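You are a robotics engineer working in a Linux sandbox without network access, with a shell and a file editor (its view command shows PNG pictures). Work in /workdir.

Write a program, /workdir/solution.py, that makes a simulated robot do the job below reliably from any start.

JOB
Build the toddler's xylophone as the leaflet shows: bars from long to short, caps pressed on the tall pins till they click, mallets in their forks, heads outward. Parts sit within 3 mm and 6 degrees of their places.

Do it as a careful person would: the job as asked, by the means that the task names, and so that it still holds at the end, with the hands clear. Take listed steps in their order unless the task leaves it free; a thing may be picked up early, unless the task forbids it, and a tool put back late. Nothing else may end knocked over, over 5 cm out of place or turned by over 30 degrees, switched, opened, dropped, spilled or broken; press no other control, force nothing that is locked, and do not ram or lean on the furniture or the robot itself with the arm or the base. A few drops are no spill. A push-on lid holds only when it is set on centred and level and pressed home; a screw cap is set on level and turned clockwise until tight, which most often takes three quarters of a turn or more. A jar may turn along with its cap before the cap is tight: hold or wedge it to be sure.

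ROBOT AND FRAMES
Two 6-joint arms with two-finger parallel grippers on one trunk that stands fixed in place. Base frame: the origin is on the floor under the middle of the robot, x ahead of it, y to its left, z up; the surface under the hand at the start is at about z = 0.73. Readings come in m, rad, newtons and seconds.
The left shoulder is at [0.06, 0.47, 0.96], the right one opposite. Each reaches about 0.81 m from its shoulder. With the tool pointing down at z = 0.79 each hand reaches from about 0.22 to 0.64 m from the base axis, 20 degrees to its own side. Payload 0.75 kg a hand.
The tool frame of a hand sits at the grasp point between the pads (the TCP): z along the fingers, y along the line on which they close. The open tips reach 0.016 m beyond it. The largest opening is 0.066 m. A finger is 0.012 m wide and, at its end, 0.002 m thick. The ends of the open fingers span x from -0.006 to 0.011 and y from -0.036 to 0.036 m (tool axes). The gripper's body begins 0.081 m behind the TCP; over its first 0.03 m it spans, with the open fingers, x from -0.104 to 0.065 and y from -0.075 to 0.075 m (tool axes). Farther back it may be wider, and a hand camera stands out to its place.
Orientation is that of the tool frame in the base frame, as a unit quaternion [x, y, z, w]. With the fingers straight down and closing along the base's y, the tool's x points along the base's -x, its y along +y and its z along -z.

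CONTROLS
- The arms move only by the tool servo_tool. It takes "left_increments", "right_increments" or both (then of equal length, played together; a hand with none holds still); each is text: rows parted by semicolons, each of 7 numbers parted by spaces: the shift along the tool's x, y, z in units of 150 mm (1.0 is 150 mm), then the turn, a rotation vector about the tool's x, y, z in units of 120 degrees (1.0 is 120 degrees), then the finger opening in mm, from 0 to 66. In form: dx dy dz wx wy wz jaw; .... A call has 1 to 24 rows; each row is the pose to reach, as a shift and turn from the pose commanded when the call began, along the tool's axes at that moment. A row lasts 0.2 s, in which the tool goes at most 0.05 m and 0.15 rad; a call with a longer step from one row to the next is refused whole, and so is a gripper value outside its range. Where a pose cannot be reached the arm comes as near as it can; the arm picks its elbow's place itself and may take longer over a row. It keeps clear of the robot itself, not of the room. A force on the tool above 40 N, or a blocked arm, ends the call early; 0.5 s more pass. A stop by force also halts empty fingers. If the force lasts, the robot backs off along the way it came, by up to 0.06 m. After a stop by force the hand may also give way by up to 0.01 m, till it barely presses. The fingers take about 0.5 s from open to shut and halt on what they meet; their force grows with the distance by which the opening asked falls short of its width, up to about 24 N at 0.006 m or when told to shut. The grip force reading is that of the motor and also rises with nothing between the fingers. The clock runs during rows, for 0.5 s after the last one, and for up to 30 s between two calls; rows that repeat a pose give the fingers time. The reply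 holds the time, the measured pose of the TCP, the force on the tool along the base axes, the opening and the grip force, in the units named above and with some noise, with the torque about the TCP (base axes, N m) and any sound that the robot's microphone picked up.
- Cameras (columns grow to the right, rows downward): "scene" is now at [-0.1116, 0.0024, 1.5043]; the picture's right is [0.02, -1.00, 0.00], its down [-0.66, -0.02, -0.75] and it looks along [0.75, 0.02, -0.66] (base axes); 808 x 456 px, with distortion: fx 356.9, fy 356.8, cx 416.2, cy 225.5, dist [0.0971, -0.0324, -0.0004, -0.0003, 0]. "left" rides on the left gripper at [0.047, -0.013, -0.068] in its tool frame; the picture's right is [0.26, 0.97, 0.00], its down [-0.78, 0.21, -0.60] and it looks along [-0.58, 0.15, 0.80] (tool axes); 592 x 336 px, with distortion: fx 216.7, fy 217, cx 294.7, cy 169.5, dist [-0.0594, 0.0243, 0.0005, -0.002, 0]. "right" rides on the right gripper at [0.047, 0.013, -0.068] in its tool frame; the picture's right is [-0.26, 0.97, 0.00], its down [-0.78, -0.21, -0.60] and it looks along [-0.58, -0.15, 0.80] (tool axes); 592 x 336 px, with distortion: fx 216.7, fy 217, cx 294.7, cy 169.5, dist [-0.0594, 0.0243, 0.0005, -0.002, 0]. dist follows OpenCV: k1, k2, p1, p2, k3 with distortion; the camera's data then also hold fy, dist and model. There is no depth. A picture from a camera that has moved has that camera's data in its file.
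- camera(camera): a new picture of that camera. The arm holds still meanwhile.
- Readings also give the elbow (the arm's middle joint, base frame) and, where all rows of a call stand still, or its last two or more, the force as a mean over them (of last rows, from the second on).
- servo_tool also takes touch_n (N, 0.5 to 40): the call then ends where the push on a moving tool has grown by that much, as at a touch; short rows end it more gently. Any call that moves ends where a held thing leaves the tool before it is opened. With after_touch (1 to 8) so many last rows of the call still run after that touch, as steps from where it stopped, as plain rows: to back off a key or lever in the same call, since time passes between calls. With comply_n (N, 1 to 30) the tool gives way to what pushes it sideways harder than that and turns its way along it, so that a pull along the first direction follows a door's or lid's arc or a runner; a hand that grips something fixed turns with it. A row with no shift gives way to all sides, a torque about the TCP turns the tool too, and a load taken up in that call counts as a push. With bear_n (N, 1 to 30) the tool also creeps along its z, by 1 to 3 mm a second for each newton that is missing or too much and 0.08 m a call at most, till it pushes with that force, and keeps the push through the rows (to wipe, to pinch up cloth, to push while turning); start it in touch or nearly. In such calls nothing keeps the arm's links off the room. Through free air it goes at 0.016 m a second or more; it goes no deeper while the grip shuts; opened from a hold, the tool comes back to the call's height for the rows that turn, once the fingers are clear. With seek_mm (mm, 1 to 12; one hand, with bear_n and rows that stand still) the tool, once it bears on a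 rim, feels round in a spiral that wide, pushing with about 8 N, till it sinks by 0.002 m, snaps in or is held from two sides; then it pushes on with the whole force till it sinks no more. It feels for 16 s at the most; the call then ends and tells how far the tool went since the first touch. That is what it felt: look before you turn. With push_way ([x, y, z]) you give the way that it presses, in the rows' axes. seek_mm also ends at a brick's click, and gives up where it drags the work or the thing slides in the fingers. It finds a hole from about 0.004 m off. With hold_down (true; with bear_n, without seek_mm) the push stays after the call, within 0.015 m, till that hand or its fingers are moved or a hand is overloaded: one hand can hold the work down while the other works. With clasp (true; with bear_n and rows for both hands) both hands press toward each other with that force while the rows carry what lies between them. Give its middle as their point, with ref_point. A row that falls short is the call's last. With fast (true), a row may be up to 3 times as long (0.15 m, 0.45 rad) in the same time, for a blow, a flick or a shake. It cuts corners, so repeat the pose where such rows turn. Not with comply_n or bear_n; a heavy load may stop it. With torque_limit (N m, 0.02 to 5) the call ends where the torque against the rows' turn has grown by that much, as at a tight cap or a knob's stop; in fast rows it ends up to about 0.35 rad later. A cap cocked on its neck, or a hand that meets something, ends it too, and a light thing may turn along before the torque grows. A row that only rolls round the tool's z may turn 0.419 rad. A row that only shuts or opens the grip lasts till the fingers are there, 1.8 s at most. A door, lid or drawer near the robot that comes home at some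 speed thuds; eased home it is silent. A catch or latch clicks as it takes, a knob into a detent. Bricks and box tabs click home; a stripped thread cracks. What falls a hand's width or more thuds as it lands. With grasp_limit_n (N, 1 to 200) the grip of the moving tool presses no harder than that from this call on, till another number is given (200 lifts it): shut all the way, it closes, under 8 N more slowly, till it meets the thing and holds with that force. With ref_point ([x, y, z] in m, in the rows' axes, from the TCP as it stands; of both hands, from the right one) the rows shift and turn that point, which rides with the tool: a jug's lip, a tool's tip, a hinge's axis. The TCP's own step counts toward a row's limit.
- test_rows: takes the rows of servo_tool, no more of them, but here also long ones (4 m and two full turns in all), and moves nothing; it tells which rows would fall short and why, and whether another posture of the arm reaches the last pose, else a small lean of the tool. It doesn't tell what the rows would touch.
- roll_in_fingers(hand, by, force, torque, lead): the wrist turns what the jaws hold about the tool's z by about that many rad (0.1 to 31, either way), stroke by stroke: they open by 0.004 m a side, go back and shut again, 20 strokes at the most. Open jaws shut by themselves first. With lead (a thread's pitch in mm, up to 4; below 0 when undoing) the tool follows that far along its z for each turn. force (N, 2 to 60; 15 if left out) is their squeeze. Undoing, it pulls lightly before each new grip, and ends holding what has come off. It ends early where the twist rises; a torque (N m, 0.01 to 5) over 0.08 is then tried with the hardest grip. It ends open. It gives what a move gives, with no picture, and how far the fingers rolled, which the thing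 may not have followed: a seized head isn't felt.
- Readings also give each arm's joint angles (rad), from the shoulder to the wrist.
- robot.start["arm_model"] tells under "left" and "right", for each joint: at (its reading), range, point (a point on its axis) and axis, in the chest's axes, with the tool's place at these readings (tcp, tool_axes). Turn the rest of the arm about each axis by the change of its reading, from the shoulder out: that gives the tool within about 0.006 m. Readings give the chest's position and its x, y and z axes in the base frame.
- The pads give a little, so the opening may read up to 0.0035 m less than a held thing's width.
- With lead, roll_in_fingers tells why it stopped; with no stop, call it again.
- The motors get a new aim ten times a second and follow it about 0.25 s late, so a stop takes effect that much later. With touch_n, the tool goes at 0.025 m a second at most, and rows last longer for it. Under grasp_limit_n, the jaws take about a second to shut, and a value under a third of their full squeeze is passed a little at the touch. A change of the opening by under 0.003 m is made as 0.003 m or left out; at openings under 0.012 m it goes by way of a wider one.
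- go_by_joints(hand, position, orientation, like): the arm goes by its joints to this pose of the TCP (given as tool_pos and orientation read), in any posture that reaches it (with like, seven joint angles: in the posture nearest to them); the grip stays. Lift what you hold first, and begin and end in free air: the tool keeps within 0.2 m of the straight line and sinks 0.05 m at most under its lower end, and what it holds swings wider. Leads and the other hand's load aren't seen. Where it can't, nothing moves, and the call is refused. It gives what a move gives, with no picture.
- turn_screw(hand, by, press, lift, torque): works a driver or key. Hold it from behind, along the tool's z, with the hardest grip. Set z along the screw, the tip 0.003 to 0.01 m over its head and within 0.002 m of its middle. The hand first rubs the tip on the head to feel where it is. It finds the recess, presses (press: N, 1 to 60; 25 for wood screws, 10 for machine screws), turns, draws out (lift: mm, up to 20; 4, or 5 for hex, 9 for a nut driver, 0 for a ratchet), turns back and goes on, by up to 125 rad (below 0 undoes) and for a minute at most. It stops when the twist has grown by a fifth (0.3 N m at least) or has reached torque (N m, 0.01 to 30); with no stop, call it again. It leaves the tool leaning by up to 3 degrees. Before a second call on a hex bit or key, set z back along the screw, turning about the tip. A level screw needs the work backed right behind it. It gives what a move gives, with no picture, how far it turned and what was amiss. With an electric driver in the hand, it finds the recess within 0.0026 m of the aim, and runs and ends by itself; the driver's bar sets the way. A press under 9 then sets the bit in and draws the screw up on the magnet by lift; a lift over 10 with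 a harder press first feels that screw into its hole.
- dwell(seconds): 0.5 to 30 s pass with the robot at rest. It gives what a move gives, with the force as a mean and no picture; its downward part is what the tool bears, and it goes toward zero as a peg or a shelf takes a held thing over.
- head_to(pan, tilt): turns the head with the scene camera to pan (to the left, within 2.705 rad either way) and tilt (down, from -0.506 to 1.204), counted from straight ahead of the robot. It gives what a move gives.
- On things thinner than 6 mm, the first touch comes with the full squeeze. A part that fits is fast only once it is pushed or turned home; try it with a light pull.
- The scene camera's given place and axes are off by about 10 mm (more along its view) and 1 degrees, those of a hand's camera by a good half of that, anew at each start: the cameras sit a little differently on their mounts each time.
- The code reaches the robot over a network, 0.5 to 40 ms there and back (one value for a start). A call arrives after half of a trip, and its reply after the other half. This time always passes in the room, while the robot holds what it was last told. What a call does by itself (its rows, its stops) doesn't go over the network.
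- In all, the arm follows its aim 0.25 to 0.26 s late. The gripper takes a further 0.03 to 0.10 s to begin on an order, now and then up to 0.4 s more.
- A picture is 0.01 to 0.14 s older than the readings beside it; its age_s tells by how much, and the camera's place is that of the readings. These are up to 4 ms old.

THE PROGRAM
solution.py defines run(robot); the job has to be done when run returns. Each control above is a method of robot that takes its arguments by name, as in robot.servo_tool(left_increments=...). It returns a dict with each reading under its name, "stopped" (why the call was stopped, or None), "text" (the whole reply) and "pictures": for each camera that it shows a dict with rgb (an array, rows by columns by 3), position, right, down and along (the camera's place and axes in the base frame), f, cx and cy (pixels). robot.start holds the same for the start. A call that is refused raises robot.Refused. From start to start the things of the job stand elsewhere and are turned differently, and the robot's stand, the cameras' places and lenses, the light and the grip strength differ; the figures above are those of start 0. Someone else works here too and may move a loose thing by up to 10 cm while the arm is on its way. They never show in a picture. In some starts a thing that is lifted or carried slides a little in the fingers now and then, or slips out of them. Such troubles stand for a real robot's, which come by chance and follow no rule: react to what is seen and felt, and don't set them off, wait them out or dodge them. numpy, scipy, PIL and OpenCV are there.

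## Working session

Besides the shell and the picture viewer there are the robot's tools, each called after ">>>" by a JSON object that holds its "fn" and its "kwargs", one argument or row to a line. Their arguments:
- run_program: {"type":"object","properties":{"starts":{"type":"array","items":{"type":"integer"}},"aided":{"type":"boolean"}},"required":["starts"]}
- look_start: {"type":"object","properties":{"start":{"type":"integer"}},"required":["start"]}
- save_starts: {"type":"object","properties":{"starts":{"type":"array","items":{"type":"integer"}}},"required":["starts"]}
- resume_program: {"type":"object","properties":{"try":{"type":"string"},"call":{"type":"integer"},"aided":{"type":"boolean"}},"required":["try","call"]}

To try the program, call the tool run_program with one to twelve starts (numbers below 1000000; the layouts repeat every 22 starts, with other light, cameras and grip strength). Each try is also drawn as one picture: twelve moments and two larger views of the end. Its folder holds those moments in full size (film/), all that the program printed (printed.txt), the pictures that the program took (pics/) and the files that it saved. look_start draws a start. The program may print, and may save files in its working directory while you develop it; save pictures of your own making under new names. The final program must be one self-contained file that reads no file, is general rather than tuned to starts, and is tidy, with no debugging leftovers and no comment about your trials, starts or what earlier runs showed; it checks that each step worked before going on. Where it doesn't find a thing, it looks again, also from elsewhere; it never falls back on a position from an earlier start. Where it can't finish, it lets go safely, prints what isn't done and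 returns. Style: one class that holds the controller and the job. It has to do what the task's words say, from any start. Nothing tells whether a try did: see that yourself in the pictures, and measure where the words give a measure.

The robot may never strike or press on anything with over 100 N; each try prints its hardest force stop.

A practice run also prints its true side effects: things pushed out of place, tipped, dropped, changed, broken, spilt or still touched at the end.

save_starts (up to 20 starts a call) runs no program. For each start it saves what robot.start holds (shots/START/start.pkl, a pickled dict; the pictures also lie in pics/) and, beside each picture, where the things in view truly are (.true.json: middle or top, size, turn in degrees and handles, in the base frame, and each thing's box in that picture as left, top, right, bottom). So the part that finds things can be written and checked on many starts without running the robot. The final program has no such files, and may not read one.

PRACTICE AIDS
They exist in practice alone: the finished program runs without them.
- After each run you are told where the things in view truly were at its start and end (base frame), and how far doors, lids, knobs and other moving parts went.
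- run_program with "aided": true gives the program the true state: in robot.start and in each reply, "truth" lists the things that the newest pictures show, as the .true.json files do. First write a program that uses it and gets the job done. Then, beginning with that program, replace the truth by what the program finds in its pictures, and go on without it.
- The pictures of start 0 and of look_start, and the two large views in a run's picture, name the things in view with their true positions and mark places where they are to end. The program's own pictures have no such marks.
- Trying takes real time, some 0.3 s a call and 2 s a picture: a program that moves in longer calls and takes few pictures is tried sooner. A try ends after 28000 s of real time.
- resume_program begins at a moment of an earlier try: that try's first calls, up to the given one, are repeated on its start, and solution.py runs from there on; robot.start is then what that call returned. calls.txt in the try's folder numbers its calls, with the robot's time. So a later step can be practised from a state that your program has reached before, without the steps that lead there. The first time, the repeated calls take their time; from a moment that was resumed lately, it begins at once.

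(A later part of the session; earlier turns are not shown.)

```bash
cd /workdir; cat src/d_control.py
```

```text
# ---------------------------------------------------------------- the controller and the job

# Where the left hand goes to look: azimuth and tilt in degrees, then x, y and z. The right one mirrors it.
FRAME_LOOKOUTS = ((0, 36, 0.50, 0.08, 0.20), (0, 36, 0.53, 0.07, 0.12), (-5, 50, 0.45, 0.10, 0.14), (-15, 15, 0.50, 0.14, 0.15))
PARKING = (5, 30, 0.36, 0.35, 0.26)
SIDE_LOOKOUTS = ((0, 36, 0.57, 0.30, 0.21), (-15, 45, 0.64, 0.38, 0.19), (30, 36, 0.52, 0.48, 0.22), PARKING)


class Setback(Exception):
    """A step didn't work out; the job looks at things afresh and goes on."""


class XylophoneBuilder:
    # What is estimated: for each arm its joint offsets, its base's place and its camera's mount,
    # and then the frame's x, y and heading.
    ARM_STATE = {"left": slice(0, 15), "right": slice(15, 30)}
    FRAME_STATE = slice(30, 33)
    ARM_DOUBT = np.r_[np.array([2, 2, 2, 3.5, 3.5, 3.5]) * DEG, np.array([2, 2, 6]) * MM, [0.5 * MM] * 3, [0.3 * DEG] * 3]
    FRAME_DOUBT = np.array([0.03, 0.03, 5 * DEG])

    def __init__(self, robot):
        self.robot = robot
        self.reading = robot.start
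        self.command = {hand: self.joints(hand) for hand in HANDS}
        self.jaw = {hand: 66 * MM for hand in HANDS}
        # How far each joint's command leads it when the joint has turned back and when it has turned forth.
        self.trails = {hand: np.array([[-6, -33, -22, -7, -5, -7], [6, -7, -4, 7, 4, 7]]) * 0.001 for hand in HANDS}
        self.correction = {hand: np.eye(4) for hand in HANDS}
        self.anchored = {hand: False for hand in HANDS}
        self.held = {hand: None for hand in HANDS}
        self.mount = dict(MOUNT)
        self.balance = {hand: np.ones(3) for hand in HANDS}
        self.state = np.r_[np.zeros(30), 0.5, 0, 0]
        self.doubt = np.diag(np.r_[self.ARM_DOUBT, self.ARM_DOUBT, self.FRAME_DOUBT] ** 2)
        self.mat = box(shift(0.55, 0, TABLE), [0.2, 0.5, -TABLE])
        self.furniture = [TRUNK_PLATE, leaflet_box(self.mat)]
        self.last_seen = None
        self.places = new_places()
        self.parts = [new_part(place.kind, place.index if place.kind == "bar" else None) for place in self.places]

    # ------------------------------------------------------------ where things are

    def joints(self, hand):
        """The joint angles as the motors read them, made finer by the reading of the tool's pose."""
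        q = np.delete(self.reading[hand + "_joint angles"], 2) * joint_signs(hand) + JOINT_ZERO
        read = pose(Rotation.from_quat(self.reading[hand + "_orientation"]).as_matrix(), self.reading[hand + "_tool_pos"])
        misses = to_twist(inv(read) @ forward(hand, q + 1e-6 * np.eye(7, 6, -1))) * np.repeat([12, 1], 3)
        slopes = (misses[1:] - misses[0]).T / 1e-6
        return q - np.linalg.solve(slopes.T @ slopes + np.eye(6), slopes.T @ misses[0])

    def tool_at(self, hand, q, state=None):
        """Where the tool truly is when the motors read q."""
        arm = (self.state if state is None else state)[self.ARM_STATE[hand]]
        return shift(*(arm[6:9] - MAT_HEIGHT * EZ)) @ forward(hand, q + arm[:6])

    def joints_for(self, hand, T, near=0.0):
        """What the motors read when the tool is at T, with the wrist rolled to within half a turn of `near`."""
        arm = self.state[self.ARM_STATE[hand]]
        q = inverse(hand, shift(*(MAT_HEIGHT * EZ - arm[6:9])) @ T)
        out_of_reach = q[..., 2] <= 0
        q = q - arm[:6]
        q[..., 2] = np.where(out_of_reach, np.minimum(q[..., 2], 0), q[..., 2])
        q[..., 5] = near + (q[..., 5] - near + np.pi) % (2 * np.pi) - np.pi
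        return q

    def tool(self, hand):
        return self.correction[hand] @ self.tool_at(hand, self.joints(hand))

    def camera_mount(self, hand, state=None):
        return from_twist((self.state if state is None else state)[self.ARM_STATE[hand]][9:]) @ self.mount[hand]

    def frame(self, state=None):
        x, y, yaw = (self.state if state is None else state)[self.FRAME_STATE]
        return flat(x, y, 0, yaw)

    def where(self, part):
        return part.T if part.seat is None else self.frame() @ part.seat

    def floor(self, spot):
        """The height of what a loose thing lies on there."""
        x, y, _ = apply(inv(self.frame()), np.r_[spot[:2], 0])
        if PLATE_NEAR < x < PLATE_FAR and abs(y) < PLATE_HALF_WIDTH:
            return PLATE_TOP
        return 0.0 if (abs(apply(inv(self.mat.T), np.r_[spot[:2], 0])) < self.mat.half)[:2].all() else TABLE

    def floor_boxes(self):
        return [box(shift(0.5, 0, TABLE - 0.05), [1, 1, 0.05]), self.mat]

    def part_boxes(self, but=None):
        known = [part for part in self.parts if part is not but and self.where(part) is not None]
        return [b for part in known for b in moved(self.where(part), part.boxes)]

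    def obstacles(self, but=None):
        return self.furniture + moved(self.frame(), frame_boxes()) + self.part_boxes(but)

    # ------------------------------------------------------------ moving

    def call(self, control, **arguments):
        reply = getattr(self.robot, control)(**arguments)
        if "left_tool_pos" in reply:
            self.reading = reply
        return reply

    def send(self, hand, rows, **options):
        """Plays joint commands, one to a row. Returns False if the robot cut the move short."""
        rows = np.clip(rows, JOINT_LOW - JOINT_SPARE, JOINT_HIGH + JOINT_SPARE)
        for first in range(0, len(rows), 24):
            poses = forward(hand, np.vstack([self.command[hand], rows[first:first + 24]]))
            strides = to_twist(inv(poses[:-1]) @ poses[1:])
            fast = bool(length(strides[:, :3]).max() > 0.049 or length(strides[:, 3:]).max() > 0.147)
            steps = to_twist(inv(poses[0]) @ poses[1:]) / np.repeat([0.15, 120 * DEG], 3)
            text = "; ".join(" ".join(f"{v:.6f}" for v in step) + f" {self.jaw[hand] / MM:.1f}" for step in steps)
            reply = self.call("servo_tool", **{hand + "_increments": text}, fast=fast, **options)
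            self.command[hand] = rows[first:first + 24][-1].copy()
            if reply["stopped"]:
                self.command[hand], self.anchored[hand] = self.joints(hand), False
                return False
            if "out of reach" in reply["text"]:
                self.anchored[hand] = False
        return True

    def move(self, hand, rows):
        if not self.send(hand, rows):
            raise Setback(f"a move was cut short: {self.reading['stopped']}")

    def set_jaw(self, hand, opening):
        self.jaw[hand] = opening
        self.move(hand, [self.command[hand]])

    def anchor(self, hand):
        """Gives the arm an absolute command, so that the increments that follow count from a known pose."""
        q = self.command[hand]
        T = forward(hand, q)
        like = (q - JOINT_ZERO) * joint_signs(hand)
        self.call("go_by_joints", hand=hand, position=T[:3, 3].tolist(),
                  orientation=Rotation.from_matrix(T[:3, :3]).as_quat().tolist(), like=np.insert(like, 2, 0).tolist())
        self.anchored[hand] = True

    def follow(self, hand, waypoints, pace):
        """Runs through joint readings, leading each joint by its trail. Pace 1 is 0.2 m a second."""
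        corners = np.vstack([self.joints(hand), waypoints])
        at = np.linspace(0, len(corners) - 1, 40 * len(corners))
        path = np.stack([np.interp(at, np.arange(len(corners)), column) for column in corners.T], -1)
        poses = forward(hand, path)
        steps = to_twist(inv(poses[:-1]) @ poses[1:])
        effort = np.max([length(steps[:, :3]) / 0.04, length(steps[:, 3:]) / 0.14,
                         abs(np.diff(path, axis=0)).max(1) / 0.2], 0) / pace
        done = np.r_[0, np.cumsum(effort + 1e-9)]
        ramp = np.ones(1)
        while ramp.sum() < done[-1] or (pace > 1 and len(ramp) < 3):
            count = np.arange(len(ramp) + 1) + 1
            ramp = np.minimum(1, np.minimum(count, count[::-1]) / (1 + pace))
        marks = np.r_[0, np.cumsum(ramp)] / ramp.sum() * done[-1]
        path = np.stack([np.interp(marks, done, column) for column in path.T], -1)
        back, forth = self.trails[hand][:, None] * sagging(path)
        lead, rows = np.clip(self.command[hand] - path[0], back[0], forth[0]), []
        for k in range(1, len(path)):
            way = (path[k] - path[k - 1]) * len(path)
            lead = np.where(way > 0.0005, forth[k], np.where(way < -0.0005, back[k], lead))
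            if k == 1 and abs(path[0] + lead - self.command[hand])[:3].max() > 0.004:
                rows.append(path[0] + lead)
            rows.append(path[k] + lead)
        self.move(hand, rows + rows[-1:])

    def travel(self, hand, goal):
        """Takes the hand through free air to a pose, by the lowest way that keeps clear of everything."""
        if not self.anchored[hand]:
            self.anchor(hand)
        self.correction[hand] = np.eye(4)
        start, end = self.joints(hand), np.clip(self.joints_for(hand, goal), JOINT_LOW, JOINT_HIGH)
        part, boxes = self.held[hand], self.floor_boxes() + self.obstacles()
        pieces = np.concatenate([finger_pieces(max(self.jaw[hand], self.reading[hand + "_grip_width"])), body_pieces(hand)])
        if part:
            pieces = np.concatenate([pieces, corners_of(moved(part.in_hand, part.boxes))])
        ends = clearances(pieces, self.tool_at(hand, np.array([start, end])), boxes)
        ways = []
        for height in (0, 0.03, 0.06, 0.1, 0.15, 0.21):
            corners = np.array([start, raised(hand, start, height), raised(hand, end, height), end])
            path = np.vstack([np.linspace(a, b, n) for a, b, n in zip(corners, corners[1:], (4, 30, 4))])
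            poses = self.tool_at(hand, path)
            wanted = np.minimum(0.025, np.min([gap - 2 * MM + 0.1 * length(poses[:, :3, 3] - T[:3, 3])
                                               for gap, T in zip(ends, poses[[0, -1]])], 0))
            ways.append(((clearances(pieces, poses, boxes) - wanted).min(), corners))
            if ways[-1][0] >= 0:
                break
        self.follow(hand, max(ways, key=lambda way: way[0])[1][1:], 1.3 if part else 2.0)

    def park(self, hand):
        if length(self.tool(hand)[:3, 3] - lookout(hand, PARKING)[:3, 3]) > 0.05:
            self.travel(hand, lookout(hand, PARKING))

    def rise(self, hand, height):
        """Moves the tool straight up."""
        start = self.joints(hand)
        poses = pose(np.eye(3), np.outer([0.25, 0.5, 0.75, 1], height * EZ)) @ self.tool_at(hand, start)
        self.follow(hand, self.joints_for(hand, poses, start[5]), 0.3)

    def land(self, hand, goal, points=(PAD,), tolerance=np.inf):
        """Settles the tool at a pose nearby, till these points of it are sideways within the tolerance.

        The joints stick, so small corrections are lost. Each attempt therefore swings them all back
        and ends with the same move from above, which also leaves them ready to go on downward.
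        """
        goal_read = inv(self.correction[hand]) @ goal
        wanted, above = self.joints_for(hand, np.array([goal_read, shift(z=0.04) @ goal_read]), self.joints(hand)[5])
        swing = np.copysign(np.maximum(abs(above - wanted), [0.022, 0.055, 0.035, 0.028, 0.028, 0.028]), above - wanted)
        way, scale = (np.int8(swing < 0), np.arange(6)), sagging(wanted)
        for attempt in range(6):
            aim = wanted + self.trails[hand][way] * scale
            self.move(hand, aim + np.outer([0.7, 1, 1, 0.7, 0.45, 0.25, 0.1, 0, 0], swing))
            lead = np.clip((self.command[hand] - self.joints(hand)) / scale, -0.06, 0.03)
            self.trails[hand][way] += (0.4 if attempt else 0.7) * (lead - self.trails[hand][way])
            miss = apply(self.tool(hand), points) - apply(goal, points)
            if length(miss[:, :2]).max() < tolerance * (1 + 0.15 * attempt) and abs(miss[:, 2]).max() < 3 * MM + tolerance:
                break

    def lower(self, hand, depth, stride=1.5 * MM, **options):
        """Moves the command straight down. Returns False if the robot cut the move short."""
        start = self.joints(hand)
        depths = np.linspace(0, depth, 2 + int(abs(depth) / stride))
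        path = self.joints_for(hand, pose(np.eye(3), np.outer(-depths, EZ)) @ self.tool_at(hand, start), start[5])
        return self.send(hand, self.command[hand] + path[1:] - path[0], **options)

    def lower_to(self, hand, height, point=PAD, stride=1.5 * MM):
        """Lowers a point of the tool to a height, or a little way against what stops it. Returns how far it is short."""
        short = apply(self.tool(hand), point)[2] - height
        for attempt in range(3):
            if short < 0.8 * MM:
                break
            if not self.lower(hand, min(short, 3 * MM) if attempt else short, stride):
                raise Setback(f"a move was cut short: {self.reading['stopped']}")
            short = apply(self.tool(hand), point)[2] - height
        return short

    # ------------------------------------------------------------ looking

    def look(self, hand):
        picture = self.call("camera", camera=hand)["pictures"][hand]
        view = make_view(picture, self.tool(hand) @ self.camera_mount(hand), self.balance[hand])
        view.hand, view.q, view.jaw = hand, self.joints(hand), self.reading[hand + "_grip_width"]
        self.cover_fingers(view)
        return view

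    def look_from(self, hand, T):
        self.travel(hand, T)
        return self.look(hand)

    def cover_fingers(self, view):
        view.free[:] = 1
        for piece in finger_pieces(view.jaw):
            hide(view, apply(inv(self.camera_mount(view.hand)), piece))

    def find_mount(self, views):
        """Measures where a camera sits on its hand from the outline of the open fingers."""
        hand = views[0].hand
        views = [SimpleNamespace(**{**vars(view), "T": MOUNT[hand], "free": np.ones_like(view.free)}) for view in views]
        steps = np.arange(-16.5, 17, 1.5) * MM
        outline = partial(finger_outline, views[0].jaw)
        start = best_placements(views, outline, pose(np.eye(3), grid(steps, steps, steps)), blur=2)[0]
        fit = fit_outline(views, outline, np.eye(4), spread(5, 0.35), (5, 4, 3, 2, 1.5, 1.5), start)
        self.mount[hand] = inv(fit.T) @ MOUNT[hand]

    def sight_frame(self, view, search=False, least=0.6):
        """Fits the frame in a view and refines the estimates by it. Tells whether the frame was found."""
        hand, arm = view.hand, self.ARM_STATE[view.hand]

        def camera(state):
            return self.tool_at(hand, view.q, state) @ self.camera_mount(hand, state)

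        view.T, frame = camera(self.state), self.frame()
        slopes = np.array([to_twist(inv(frame) @ view.T @ inv(camera(state)) @ self.frame(state))
                           for state in self.state + 1e-6 * np.eye(33)]).T / 1e-6
        play = slopes[:, arm][:, 9:] @ spread(0.6, 0.2) @ slopes[:, arm][:, 9:].T
        loosened = self.doubt + np.diag(np.r_[np.zeros(30), self.FRAME_DOUBT * (1 if search else 0.1)] ** 2)
        riding = frame_boxes()[1:] + [b for part in self.parts if part.seat is not None for b in moved(part.seat, part.boxes)]
        lying = [b for part in self.parts if part.T is not None for b in moved(part.T, part.boxes)]

        def fitted(start, doubt, reaches):
            return fit_outline([view], frame_outline, frame, slopes @ doubt @ slopes.T + play, reaches, start,
                               lying + moved(start, riding))

        fits = [fitted(frame, loosened, (4, 3, 2, 1.5))]
        if fits[0].share < 0.85:
            fits.append(fitted(fitted(frame, loosened, (10, 8, 6)).T, loosened, (4, 3, 2, 1.5)))
        if search and max(fit.share for fit in fits) < 0.8:
            steps = np.arange(-0.14, 0.141, 0.004)
            moves = grid(steps, steps, np.arange(-15, 16, 3) * DEG)
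            for start in best_placements([view], frame_outline, frame @ pose(about(EZ, moves[:, 2]), moves * [1, 1, 0]), 6):
                fits.append(fitted(fitted(start, loosened, (8, 6, 5)).T, loosened, (4, 3, 2, 1.5)))
        fit = max(fits, key=lambda fit: fit.count * fit.share ** 2)
        if fit.share < least or fit.count < (100 if search else 40):
            return False
        surprise = to_twist(inv(frame) @ fit.T)
        if surprise @ np.linalg.solve(slopes @ self.doubt @ slopes.T + play + fit.covariance, surprise) > 40:
            self.doubt = loosened
        fit, covariance = fitted(fit.T, self.doubt, (1.5,)), slopes @ self.doubt @ slopes.T + play
        gain = self.doubt @ slopes.T @ inv(covariance)
        self.state = self.state + gain @ to_twist(inv(frame) @ fit.T)
        self.doubt = self.doubt - gain @ (covariance - fit.covariance) @ gain.T
        view.T = self.frame() @ inv(fit.T) @ view.T
        self.correction[hand] = view.T @ inv(camera(self.state))
        self.note("frame", view, fit)
        return True

    def note(self, *what):
        pass
```

```bash
cd /workdir; cat src/e_survey.py src/f_plan.py
```

```text
    # ------------------------------------------------------------ surveying

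    def calibrate(self):
        """Measures the cameras' mounts and colours, the arms' offsets and the frame. Returns the views taken."""
        views = []
        self.park("right")
        for hand in HANDS:
            own = [self.look_from(hand, lookout(hand, spot)) for spot in FRAME_LOOKOUTS + SIDE_LOOKOUTS]
            self.find_mount(own[:3])
            views += own
        first_doubt = self.doubt.copy()
        for hand in HANDS:
            own, sighted = [view for view in views if view.hand == hand], []
            for view in own:
                self.cover_fingers(view)
                if self.sight_frame(view, search=not sighted, least=0.75):
                    sighted.append(view)
            if not sighted:
                raise Setback(f"the {hand} camera doesn't find the frame")
            plate = apply(self.frame(), grid(np.arange(-50, -25, 5) * MM, np.arange(-170, 171, 10) * MM, [PLATE_TOP]))
            colours = [colour_at(view, plate) for view in sighted]
            gain = np.float32(WOOD / np.median([colour for colour in colours if colour is not None], 0))
            self.balance[hand] = self.balance[hand] * gain
            for view in own:
                view.image *= gain
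        self.doubt = first_doubt
        for view in views + views[:2]:
            self.sight_frame(view, least=0.7)
        return views

    def map_mat(self, spots, colours):
        dark = colours.any(-1) & (colours[..., 2] > 0.75 * colours[..., 0]) & (colours[..., 0] < 0.6 * WOOD[0])
        labels, _ = ndimage.label(ndimage.binary_closing(dark, iterations=8))
        largest = labels == np.argmax(np.bincount(labels.ravel())[1:]) + 1
        self.mat = box_round(spots[ndimage.binary_opening(dark & largest, np.ones((8, 8)))], TABLE, 0)
        self.mat.half[:2] += MAT_BORDER
        self.furniture = [TRUNK_PLATE, leaflet_box(self.mat)]

    def map_clutter(self, spots, colours):
        """Puts boxes round what else lies on the table beside the mat and before it."""
        on_mat, saturation = apply(inv(self.mat.T), spots), colouring(colours)[2]
        bare = colours.any(-1) & ((abs(on_mat[..., 1]) > self.mat.half[1]) | (on_mat[..., 0] < -self.mat.half[0]))
        for b in self.part_boxes():
            bare &= (abs(apply(inv(b.T), spots)) > b.half + 0.012)[..., :2].any(-1)
        odd = bare & (abs(saturation - np.median(saturation[bare])) > 0.17)
        labels, count = ndimage.label(ndimage.binary_opening(ndimage.binary_closing(odd, iterations=2), np.ones((10, 10))))
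        for label in range(1, count + 1):
            low = box_round(spots[labels == label], TABLE, 0.03)
            self.furniture += [low, box(low.T, np.maximum(low.half + [-0.02, -0.02, 0.04], 0.01))]

    def missing(self):
        return [part for part in self.parts if self.where(part) is None and part.in_hand is None]

    def blockers(self, but=None):
        return moved(self.frame(), frame_boxes()[1:]) + self.part_boxes(but)

    def ways_to_lie(self, part, T, eye):
        """The poses in which a loose part may rest that is seen about at T from the eye."""
        spot = T[:3, 3]
        inside = self.mat.half[:2] - abs(apply(inv(self.mat.T), spot)[:2])
        side = inside.argmin()
        outward = self.mat.T[:3, side] * np.sign(apply(inv(self.mat.T), spot)[side])
        level = flat(0, 0, 0, heading(T)) @ part.rests[0]
        lying = list(part.rests[[0, *range(1, 13, 2)]]) if part.kind == "cap" else [level]
        if part.kind == "mallet":
            lying.append(flat(0, 0, FORK_SEAT, heading(T)))
        ways = [shift(z=floor) @ way for way in lying for floor in {self.floor(spot + k * 12 * MM * outward) for k in (-1, 1)}]
        extent = abs(outward @ level[:3, :3]) @ part.boxes[0].half
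        if part.kind == "bar" and -extent < inside[side] < 8 * MM:
            over = max(-inside[side], 0)
            tipping = about(np.cross(EZ, outward), np.arcsin(-TABLE / (over + extent)))
            ways.append(pose(tipping, np.zeros(3)) @ shift(*over * outward) @ level)
        return [pose(way[:3, :3], eye + (spot - eye) * (way[2, 3] - eye[2]) / (spot[2] - eye[2])) for way in ways]

    def measure(self, view, part, guess, boxes, reaches=(3, 2, 1.5, 1.5)):
        """Fits a loose part that is seen about at the guess. Returns None unless its shape and colour agree."""
        def fitted(T):
            tilt = 0.3 if part.kind == "cap" or abs(T[2, 2]) > 0.9998 else 2.5
            fit = fit_outline([view], part.outline, T, spread_in(T, (8, 8, 2.5), (tilt, tilt, 10)), reaches, boxes=boxes)
            fit.merit = fit.share - 0.008 * fit.strain
            return fit

        first = fitted(guess)
        if first.share < 0.35:
            return None
        ways = self.ways_to_lie(part, first.T, view.T[:3, 3]) if first.merit < 0.96 or part.kind == "bar" else []
        fit = max([first] + [fitted(T) for T in ways], key=lambda fit: fit.merit + 0.02 * (fit is first))
        if fit.merit < 0.55 or fit.count < (18 if part.kind == "cap" else 30) or not looks_like(view, part, fit.T):
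            return None
        if part.kind == "cap":
            fit.T = cap_righted(view, fit.T)
        fit.quality = fit.merit ** 3 * fit.count / (0.3 + length(fit.T[:3, 3] - view.T[:3, 3]))
        return fit

    def find_parts(self, views):
        """Looks in the views for the parts that are missing."""
        leaflet = leaflet_box(self.mat)

        def vacant(T):
            x, y = T[:2, 3]
            in_bounds = 0.2 < x < 0.85 and abs(y) < 0.66 and (abs(apply(inv(leaflet.T), T[:3, 3])) > leaflet.half + [0, 0, 1]).any()
            return in_bounds and all(length(self.where(other)[:2, 3] - T[:2, 3]) > 0.014
                                     for other in self.parts if self.where(other) is not None)

        for name in dict.fromkeys(part.name for part in self.missing()):
            wanted = [part for part in self.missing() if part.name == name]
            boxes = self.blockers()
            fits = [self.measure(view, wanted[0], T, boxes)
                    for view in views for T in guesses_for(view, wanted[0], self.floor) if vacant(T)]
            for fit in sorted(filter(None, fits), key=lambda fit: -fit.quality):
                if wanted and vacant(fit.T) and (fit.share > 0.72 or self.floor(fit.T[:3, 3]) < PLATE_TOP):
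                    self.note("found", wanted[-1], fit)
                    wanted.pop().T = fit.T

    def overlook(self, spot, shifted):
        """A hand and a pose from which its camera sees a spot from above."""
        hand = "left" if spot[1] > 0 else "right"
        azimuth, tilt, back = grid(np.arange(-90, 91, 15) * DEG, np.arange(25, 56, 5) * DEG, (0.03, 0.07, 0.11)).T
        ways = leaning(azimuth, tilt)
        poses = pose(ways, np.r_[spot[:2], 0.17] - back[:, None] * unit(ways[:, :, 2] * [1, 1, 0]))
        room = np.minimum(leeway(self.joints_for(hand, poses)), 0.1)
        room -= clearances(body_pieces(hand), poses, self.furniture) < 0.02
        return hand, poses[np.argmax(room - 0.02 * abs(azimuth - shifted) - 0.05 * abs(tilt - 35 * DEG) - 0.2 * back)]

    def search(self, wanted, near=None):
        """Looks for missing parts, first round a spot and then all over, till `wanted` has something to give."""
        spots = [] if near is None else [near[:2] + step for step in ((0, 0), (-0.07, 0.06), (0.03, -0.08), (-0.09, -0.06), (0.04, 0.09))]
        for side in (1, -1):
            spots += list(grid((0.38, 0.62), side * np.array([0.08, 0.27, 0.46])) + np.random.uniform(-0.04, 0.04, 2))
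        for spot in spots:
            if wanted():
                break
            hand, T = self.overlook(spot, np.random.uniform(-0.8, 0.8))
            self.make_room(hand)
            self.jaw[hand] = 66 * MM
            view = self.look_from(hand, T)
            self.sight_frame(view, least=0.7)
            self.find_parts([view])

    def survey(self):
        views = self.calibrate()
        xs, ys = np.arange(0.26, 0.86, 4 * MM), np.arange(-0.76, 0.76, 4 * MM)
        spots = grid(xs, ys, [0]).reshape(len(xs), len(ys), 3)
        colours = top_view(views, spots)
        self.map_mat(spots, colours)
        self.find_parts(views)
        self.map_clutter(spots, colours)
        self.search(lambda: not self.missing())
        for part in self.parts:
            if part.kind == "mallet" and part.T is not None and part.T[2, 3] > FORK_SEAT - 4 * MM:
                for y in FORK_Y:
                    self.furniture += moved(flat(*part.T[:2, 3], 0, heading(part.T) + np.pi / 2), fork_boxes(0, HEAD_Y - y, 0))

    # ------------------------------------------------------------ planning

    def hold_costs(self, hand, part, T, tools, boxes):
        """What these poses of the tool cost for holding the part at T.

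        The cost grows as joints come near their ends and, if boxes are given, as the hand comes near them.
        """
        tilt = np.arcsin(length(tools[:, :2, 2]))
        costs = 2 * lack(leeway(self.joints_for(hand, tools)), 0.25) + 0.5 * (tools[:, 2, 0] < 0) + (tilt / DEG - 30) ** 2 / 2000
        if boxes:
            widths, boxes = width_in(part, inv(T) @ tools), boxes + moved(shift(z=-1.5 * MM), self.floor_boxes())
            for width in np.unique(widths):
                chosen = np.isfinite(costs) & (widths == width)
                costs[chosen] += 2 * lack(clearances(finger_pieces(width + JAW_SPARE), tools[chosen], boxes, 4 * MM) - MM, 3 * MM)
            chosen = np.isfinite(costs)
            costs[chosen] += 2 * lack(clearances(body_pieces(hand), tools[chosen], boxes, 15 * MM), 15 * MM)
        return costs

    def holds(self, hand, part, T, grips, final=False, boxes=None):
        """For each grip, the least cost of holding the part at T, and the tool's pose for it."""
        tools = (T[..., None, :, :] @ part.symmetries)[..., None, :, :] @ grips
        usable = (tools[..., 2, 2] < -0.5) & (abs(tools[..., 2, 1]) < {"bar": 0.45, "cap": 0.15, "mallet": 1}[part.kind])
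        if final and part.kind != "mallet":
            usable &= tools[..., 2, 0] > 0.25
        costs = np.full(usable.shape, np.inf)
        if usable.any():
            costs[usable] = self.hold_costs(hand, part, T, tools[usable], boxes)
        best = costs.argmin(-2)[..., None, :]
        return np.take_along_axis(costs, best, -2)[..., 0, :], np.take_along_axis(tools, best[..., None, None], -4)[..., 0, :, :, :]

    def takes(self, hand, part):
        """For each grip, the least cost of taking the part where it lies, and the tool's pose for it.

        A bar that lies across at the end of the arm's reach is taken askew: the closing fingers turn it.
        """
        T, boxes = self.where(part), self.obstacles(part)
        costs, tools = self.holds(hand, part, T, part.grips, boxes=boxes)
        if part.kind == "bar" and (costs + part.costs).min() > 2:
            for symmetry, skew in product(part.symmetries, np.arange(-42, 43, 6) * DEG):
                turned = askew(T @ symmetry @ part.grips, skew)
                more = self.hold_costs(hand, part, T, turned, boxes) + 1.5 + (skew / (15 * DEG)) ** 2
                chosen = np.isfinite(more)
                ends = shift(z=3 * MM) @ turned[chosen] @ inv(part.grips[chosen])
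                more[chosen] += 3 * (clearances(corners_of(part.boxes), ends, boxes + [self.mat], MM) < 0)
                tools, costs = np.where((more < costs)[:, None, None], turned, tools), np.minimum(more, costs)
        return costs + part.costs, tools

    def resting_poses(self, part, boxes):
        """Where and how the part can be put down for a while: level, and well clear of other things."""
        spots = grid((0.28, 0.31, 0.34, 0.42, 0.5), (0, 0.06, -0.06, 0.12, -0.12, 0.26, -0.26, 0.34, -0.34))
        poses = np.concatenate([shift(*spot, self.floor(spot)) @ part.rests for spot in spots])
        pieces = corners_of(part.boxes)
        poses = poses[clearances(pieces, poses, boxes, 0.03) > 0.025]
        on_mat = abs(apply(inv(self.mat.T) @ poses, pieces.reshape(-1, 3))[..., :2]) - self.mat.half[:2]
        return poses[(on_mat < -0.012).all((1, 2)) | (on_mat > 0.015).all(1).any(1)]

    def route(self, part, place, starts):
        """The cheapest way to the place from these holds, straight or by a rest on the table.

        The starts give grips and their costs for each hand. The result has the hand, the grip's number,
        the part's pose at the end of this leg, and whether that is its place.
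        """
        boxes, goal = self.obstacles(part), self.frame() @ place.seat

        def leg(T, final, boxes):
            for hand, (grips, costs) in starts.items():
                which = np.flatnonzero(np.isfinite(costs))
                if len(which):
                    more, tools = self.holds(hand, part, T, grips[which], final, boxes)
                    yield hand, which, costs[which] + more, tools @ inv(grips[which])

        def cheapest(T, final, extra):
            for hand, which, costs, poses in leg(T, final, boxes):
                best = costs.argmin()
                yield SimpleNamespace(cost=costs[best] + extra, hand=hand, grip=which[best], T=poses[best], final=final)

        def onward(T, boxes):
            options = [(self.holds(hand, part, T, part.grips[np.isfinite(costs)], boxes=boxes)[0] + costs[np.isfinite(costs)]).min(-1)
                       for hand, costs in ends.items() if np.isfinite(costs).any()]
            return 1 + np.min(options + [np.full(T.shape[:-2], 20)], 0)

        least = min(costs.min() for _, costs in starts.values())
        routes = list(cheapest(goal, True, 0))
        if routes and min(route.cost for route in routes) > least + 2:
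            ends = {hand: self.holds(hand, part, goal, part.grips, True, boxes)[0] + part.costs for hand in HANDS}
            rests = self.resting_poses(part, boxes)
            rough = np.min([costs.min(-1) for _, _, costs, _ in leg(rests, False, None)], 0) + onward(rests, None)
            for k in np.argsort(rough)[:40]:
                if rough[k] > min(route.cost for route in routes) - 0.7:
                    break
                routes += cheapest(rests[k], False, onward(rests[k], boxes))
        route = min(routes, key=lambda route: route.cost, default=None)
        if route is None or np.isinf(route.cost):
            raise Setback(f"no hand can take the {part.name} there")
        return route
```

```bash
cd /workdir; cat src/g_job.py; cat dev/dev.py dev/x4.py dev/mk.sh; ls runs runs/013_start0
```

```text
    # ------------------------------------------------------------ taking and putting

    def make_room(self, hand):
        self.park(HANDS[1 - HANDS.index(hand)])

    def check_on(self, hand, part, slack):
        """Measures a part afresh that should be in the hand's sight. It may have been moved or be gone."""
        view, before = self.look(hand), self.where(part)
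        moves = grid(np.linspace(-slack, slack, 15), np.linspace(-slack, slack, 15), (-3 * MM, 0, 3 * MM), (0, -3 * DEG, 3 * DEG))
        around = pose(about(EZ, moves[:, 3]) @ before[:3, :3], before[:3, 3] + moves[:, :3])
        guess = best_placements([view], part.outline, around, blur=2)[0]
        guess[2, 3] = before[2, 3]
        fit = self.measure(view, part, guess, self.blockers(part), (6, 4, 3, 2, 1.5, 1.5))
        self.note("check", view, part, fit, before)
        part.seat, part.T = None, fit and fit.T
        if not fit:
            self.last_seen = before[:3, 3]
            self.find_parts([view])
        change = fit and to_twist(inv(before) @ fit.T)
        if not fit or length(change[:3]) > slack + 4 * MM or length(change[3:]) > 12 * DEG:
            raise Setback(f"the {part.name} isn't as it was")

    def pick(self, part, place):
        """Grips a loose part in a way that suits the place it is bound for."""
        T, takes = self.where(part), {hand: self.takes(hand, part) for hand in HANDS}
        route = self.route(part, place, {hand: (part.grips, takes[hand][0]) for hand in HANDS})
        hand, squared = route.hand, part.grips[route.grip]
        grip = inv(T) @ takes[hand][1][route.grip]
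        self.note("route", part, route, T @ grip)
        self.make_room(hand)
        self.jaw[hand] = min(width_in(part, grip) + JAW_SPARE, 66 * MM)
        self.travel(hand, shift(z=0.035) @ T @ grip @ shift(z=-0.03))
        self.check_on(hand, part, 12 * MM)
        hover = corners_of(moved(part.T, part.boxes))[..., 2].max() - apply(part.T @ grip, PAD)[2] + 10 * MM
        self.travel(hand, shift(z=hover + 8 * MM) @ part.T @ grip)
        for _ in range(3):
            self.land(hand, shift(z=hover) @ part.T @ grip, tolerance=1.2 * MM)
            self.check_on(hand, part, 4 * MM)
            if length((apply(self.tool(hand), PAD) - apply(part.T @ grip, PAD))[:2]) < 1.8 * MM:
                break
        short = self.lower_to(hand, apply(part.T @ grip, PAD)[2], stride=2.5 * MM)
        if short > 3.5 * MM:
            raise Setback(f"the fingers don't get down round the {part.name}")
        self.set_jaw(hand, 0)
        off = (apply(inv(part.T @ grip) @ self.tool(hand), PAD) - PAD) * [1, 0, 1]
        self.held[hand], part.in_hand, part.T = part, shift(*-off) @ inv(squared), None
        part.width, part.widest = width_in(part, squared), width_in(part, grip)
        self.note("gripped", hand, part, short, off)
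        self.check_grip(hand)
        self.rise(hand, 0.03)

    def check_grip(self, hand):
        """Makes sure by the opening that the part is between the fingers."""
        part = self.held[hand]
        if not part.width - 5 * MM < self.reading[hand + "_grip_width"] < part.widest + 3 * MM:
            self.last_seen = apply(self.tool(hand), PAD)
            self.let_go(hand)
            raise Setback(f"the {part.name} isn't in the grip")

    def let_go(self, hand):
        """Opens the fingers and lifts the hand off. Returns where the part was."""
        part = self.held[hand]
        T, self.held[hand], part.in_hand = self.tool(hand) @ part.in_hand, None, None
        self.set_jaw(hand, max(part.width, self.reading[hand + "_grip_width"]) + JAW_SPARE)
        self.rise(hand, 0.035)
        return T

    def inspect(self, hand, frame=True):
        """Measures how the part sits in the fingers, and where the hand is over the frame."""
        self.check_grip(hand)
        part, view = self.held[hand], self.look(hand)
        own = SimpleNamespace(**{**vars(view), "T": self.camera_mount(hand)})

        def fitted(start):
            doubt = spread_in(start, (3, 1.5, 3), (1.5, 4, 1.5))
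            return fit_outline([own], part.outline, start, doubt, (5, 4, 3, 2, 1.5, 1.5))

        fit = fitted(part.in_hand)
        if fit.share < 0.8:
            slips = grid(np.arange(-14, 15, 2) * MM, [0], np.arange(-14, 15, 2) * MM, np.arange(-30, 31, 3) * DEG)
            around = pose(about(EY, slips[:, 3]), PAD + slips[:, :3]) @ shift(*-PAD) @ part.in_hand
            fit = max([fit, fitted(best_placements([own], part.outline, around, blur=2)[0])], key=lambda fit: fit.count * fit.share)
        self.note("held", own, part, fit)
        if fit.share < 0.5 or fit.count < 15:
            raise Setback(f"the {part.name} can't be made out in the fingers")
        part.in_hand = cap_righted(own, fit.T) if part.kind == "cap" else fit.T
        for corners in corners_of(moved(inv(own.T) @ part.in_hand, part.boxes)):
            hide(view, corners)
        self.doubt[self.FRAME_STATE, self.FRAME_STATE] += np.diag([0.3 * MM, 0.3 * MM, 0.05 * DEG]) ** 2
        if frame and not self.sight_frame(view):
            raise Setback("the frame isn't where it was")

    def misfit(self, hand, seat):
        """How far the held part's marks are from where the seat has them, and by what angle it leans."""
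        part = self.held[hand]
        T, goal = self.tool(hand) @ part.in_hand, self.frame() @ seat
        axis = 0 if part.kind == "mallet" else 2
        return apply(T, part.marks) - apply(goal, part.marks), np.arccos(min(1, T[:3, axis] @ goal[:3, axis]))

    def line_up(self, hand, seat, hover, tolerance):
        """Brings the held part to that height right above its seat."""
        part = self.held[hand]

        def goal():
            return shift(z=hover) @ self.frame() @ seat @ inv(part.in_hand)

        self.travel(hand, shift(z=0.014) @ goal())
        self.inspect(hand)
        for attempt in range(5):
            if length(to_twist(inv(self.tool(hand)) @ goal())[3:]) > 10 * DEG or leeway(self.joints_for(hand, goal())) < -0.03:
                raise Setback(f"the {part.name} has shifted in the fingers")
            self.land(hand, goal(), apply(part.in_hand, part.marks), 0.7 * tolerance)
            self.inspect(hand)
            miss, lean = self.misfit(hand, seat)
            self.note("lined", miss, lean)
            if length(miss[:, :2]).max() < tolerance * (1 + 0.15 * attempt) and lean < 4 * DEG:
                return
        raise Setback(f"the {part.name} can't be lined up")

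    def put_aside(self, hand, T):
        """Sets the held part down on the table."""
        part = self.held[hand]
        self.travel(hand, shift(z=0.025) @ T @ inv(part.in_hand))
        self.inspect(hand, frame=False)
        self.land(hand, shift(z=8 * MM) @ T @ inv(part.in_hand))
        self.lower_to(hand, T[2, 3] - MM, part.in_hand[:3, 3])
        there = self.let_go(hand)
        part.T = pose(T[:3, :3], np.r_[there[:2, 3], T[2, 3]])

    def put_bar(self, hand, seat):
        part = self.held[hand]
        self.line_up(hand, seat, TALL_PIN - RAIL_TOP + 4 * MM, 0.7 * MM)
        middle = part.in_hand[:3, 3]
        self.lower_to(hand, seat[2, 3] + 11 * MM, middle)
        self.inspect(hand)
        miss, lean = self.misfit(hand, seat)
        self.note("lined", miss, lean)
        if length(miss[:, :2]).max() > 2.2 * MM or miss[:, 2].max() > SHORT_PIN - RAIL_TOP - 1.5 * MM:
            raise Setback(f"the {part.name} doesn't go over its pins")
        self.lower_to(hand, seat[2, 3], part.in_hand[:3, 3], 2.5 * MM)

    def put_cap(self, hand, seat):
        self.line_up(hand, seat, TALL_PIN - CAP_SEAT + CAP_HEIGHT / 2 + 4 * MM, 0.6 * MM)

    def put_mallet(self, hand, seat):
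        self.line_up(hand, seat, 18 * MM, 1.0 * MM)
        self.lower_to(hand, seat[2, 3], self.held[hand].in_hand[:3, 3])

    def deliver(self, hand, place):
        """Takes the held part to its place or, if this grip won't do for that, to a rest on the table."""
        part = self.held[hand]
        route = self.route(part, place, {hand: (inv(part.in_hand)[None], np.zeros(1))})
        self.note("route", part, route, route.T @ inv(part.in_hand))
        if not route.final:
            return self.put_aside(hand, route.T)
        seat = inv(self.frame()) @ route.T
        {"bar": self.put_bar, "cap": self.put_cap, "mallet": self.put_mallet}[part.kind](hand, seat)
        self.let_go(hand)
        part.seat, place.part = seat, part
        self.verify(hand, place)

    def verify(self, hand, place):
        """Looks if a part sits in its place."""
        part, view = place.part, self.look(hand)
        self.sight_frame(view)
        T = self.where(part)
        fit = fit_outline([view], part.outline, T, spread(2, 2), (5, 3, 2, 1.5, 1.5), boxes=self.blockers(part))
        miss = apply(fit.T, part.marks) - apply(T, part.marks)
        self.note("verify", view, part, fit, miss)
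        place.done = fit.share > 0.6 and length(miss).max() < 2.5 * MM

    # ------------------------------------------------------------ the job

    def part_for(self, place):
        """The loose part for a place: of like parts, the leftmost, as the places are filled from the left."""
        def loose():
            return [part for part in self.parts if part.T is not None and part.kind == place.kind and part.index in (None, place.index)]

        self.search(loose, self.last_seen)
        if not loose():
            raise Setback(f"{place.name} can't be found")
        return max(loose(), key=lambda part: part.T[1, 3])

    def fill(self, place):
        for _ in range(12):
            hand = next((hand for hand in HANDS if self.held[hand]), None)
            try:
                if hand:
                    self.deliver(hand, place)
                else:
                    self.pick(self.part_for(place), place)
            except Setback as setback:
                print(f"{place.name}: {setback}")
                for hand in HANDS:
                    if self.tool(hand)[2, 3] < 0.08:
                        self.rise(hand, 0.03)
            if place.part:
                return


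import pickle, time, os, traceback
np.set_printoptions(linewidth=200,suppress=True,precision=1)
def show(T): x=to_twist(T); return np.r_[x[:3]*1000,np.degrees(x[3:])]
def pose_text(T):
    z=T[:3,2]; return '%s az %.0f tilt %.0f xz %.2f'%(T[:3,3]*1000,np.degrees(np.arctan2(z[1],z[0])),np.degrees(np.arccos(-z[2])),T[2,0])
def draw(v,outs,k=2,boxes=()):
    im=cv2.resize(np.uint8(np.clip(v.image[:,:,::-1],0,255)),None,fx=k,fy=k,interpolation=cv2.INTER_CUBIC)
    c,_=cv2.findContours(cv2.resize(v.free,None,fx=k,fy=k,interpolation=0),cv2.RETR_LIST,cv2.CHAIN_APPROX_NONE); cv2.drawContours(im,c,-1,(255,0,255),1)
    for o,T in outs:
        r,p,n=traced(v,o,T,boxes)
        for u in p[in_sight(v,p)]: cv2.circle(im,tuple(np.int32(np.round(((u+.5)*k-.5)*16))),16,(0,255,0),-1,cv2.LINE_AA,4)
    return im
class Dev(XylophoneBuilder):
    def __init__(s,r):
        s.log=[]; s.out=open('o.txt','w'); s.n=0; s.t0=time.time(); os.makedirs('d',exist_ok=True); super().__init__(r)
    def say(s,*a): print(s.n,'%.0f'%s.reading['clock'],*a,file=s.out); s.out.flush()
    def call(s,c,**k):
        t=time.time(); r=super().call(c,**k); s.n+=1
        s.log.append((c,k,{a:b for a,b in r.items() if a!='pictures'},{h:s.command[h].copy() for h in HANDS},time.time()-t))
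        if r.get('stopped'): s.say('STOPPED',c,r['stopped'])
        for key in r:
            if 'reach' in key or 'sound' in key or 'short' in key or 'hear' in key: s.say('KEY',key,r[key])
        return r
    def look(s,h):
        v=super().look(h); v.n=s.n; v.truth=getattr(s,'truth',None); return v
    def pic(s,tag,v,outs,boxes=()):
        cv2.imwrite('d/%03d_%s.jpg'%(v.n,tag),draw(v,outs,2,boxes))
    def note(s,what,*a):
        if what=='frame':
            v,f=a; s.say('  frame',v.n,'%.2f %d'%(f.share,f.count),s.state[30:]*[1e3,1e3,57.3],'corr',(apply(s.correction[v.hand],v.T[:3,3]-.1*EZ)-v.T[:3,3]+.1*EZ)*1000,'sd',np.sqrt(np.diag(f.covariance))[:3]*1000)
            if s.parts[0].seat is not None or any(s.held.values()): s.pic('frame',v,[(frame_outline,s.frame())],s.blockers())
        elif what=='found': p,f=a; s.say('found',p.name,show(f.T),'%.2f %d'%(f.share,f.count))
        elif what=='route': p,r,T=a; s.say('route',p.name,r.hand,'final' if r.final else 'rest '+str(show(r.T)),'cost %.2f'%r.cost,pose_text(T),'lee %.2f'%leeway(s.joints_for(r.hand,T)))
        elif what=='check':
            v,p,f,b=a; s.say('  check',p.name,f and '%s d %s %.2f %d'%(show(f.T),(f.T-b)[:3,3]*1000,f.share,f.count)); s.pic('check',v,[(p.outline,f.T if f else b)])
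        elif what=='gripped': h,p,short,off=a; s.say('  gripped w %.1f short %.1f'%(s.reading[h+'_grip_width']*1000,short*1000),off*1000)
        elif what=='held': v,p,f=a; s.say('  held d',(f.T-p.in_hand)[:3,3]*1000,np.degrees(Rotation.from_matrix(f.T[:3,:3]@p.in_hand[:3,:3].T).as_rotvec()),'%.2f %d'%(f.share,f.count)); s.pic('held',v,[(p.outline,f.T)])
        elif what=='lined': s.say('  lined',(a[0]*1000).ravel(),'%.1f'%np.degrees(a[1]))
        elif what=='verify': v,p,f,m=a; s.say('  verify',p.name,(m*1000).ravel(),'%.2f %d'%(f.share,f.count)); s.pic('verify',v,[(p.outline,f.T)])
        else: s.say(what,*a)
    def snapshot(s,name):
        d={k:v for k,v in vars(s).items() if k not in('robot','out','log','reading','t0')}; o=[p.outline for p in s.parts]
        for p in s.parts: p.outline=None
        pickle.dump(d,open('%s_%d.pkl'%(name,s.n),'wb'))
        for p,f in zip(s.parts,o): p.outline=f
    def restore(s,path):
        d=pickle.load(open(path,'rb')); fresh=s.parts; vars(s).update(d)
        for p,f in zip(s.parts,fresh):
            for k,v in vars(f).items():
                if k in('outline','grips','costs','symmetries','rests','marks','boxes') or not hasattr(p,k): setattr(p,k,v)
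        for p,f in zip(s.places,new_places()):
            for k,v in vars(f).items():
                if k=='seat' or not hasattr(p,k): setattr(p,k,v)
    def save(s): pickle.dump(s.log,open('log.pkl','wb')); s.say('real %.0f s, in calls %.0f s'%(time.time()-s.t0,sum(l[4] for l in s.log)))
def run(robot):
    s=Dev(robot)
    try:
        s.survey(); s.say('mat',show(s.mat.T),s.mat.half*1000,[(show(b.T)[:2],b.half*1000) for b in s.furniture[2:]]); s.snapshot('survey')
        for place in s.places[:8]:
            s.fill(place); s.say('DONE' if place.done else 'FAILED',place.name)
            if not place.done: break
        s.snapshot('bars')
    finally: s.save()
#!/bin/bash
# builds solution.py from src/, with optional dev tails
cd /workdir; cat src/*.py > dev/main.py; cat dev/main.py "$@" > solution.py; python3 -m py_compile solution.py && wc -l solution.py
runs:
003_start18
004_start0
005_start0
006_start11
007_start3
008_start0
008_start11
008_start12
008_start14
008_start15
008_start17
008_start2
008_start20
008_start5
008_start8
009_start0
010_start0
011_start0
012_start0
013_start0

runs/013_start0:
bars_273.pkl
calls.txt
d
film
film.png
log.pkl
o.txt
pics
printed.txt
solution.py
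survey_39.pkl
```

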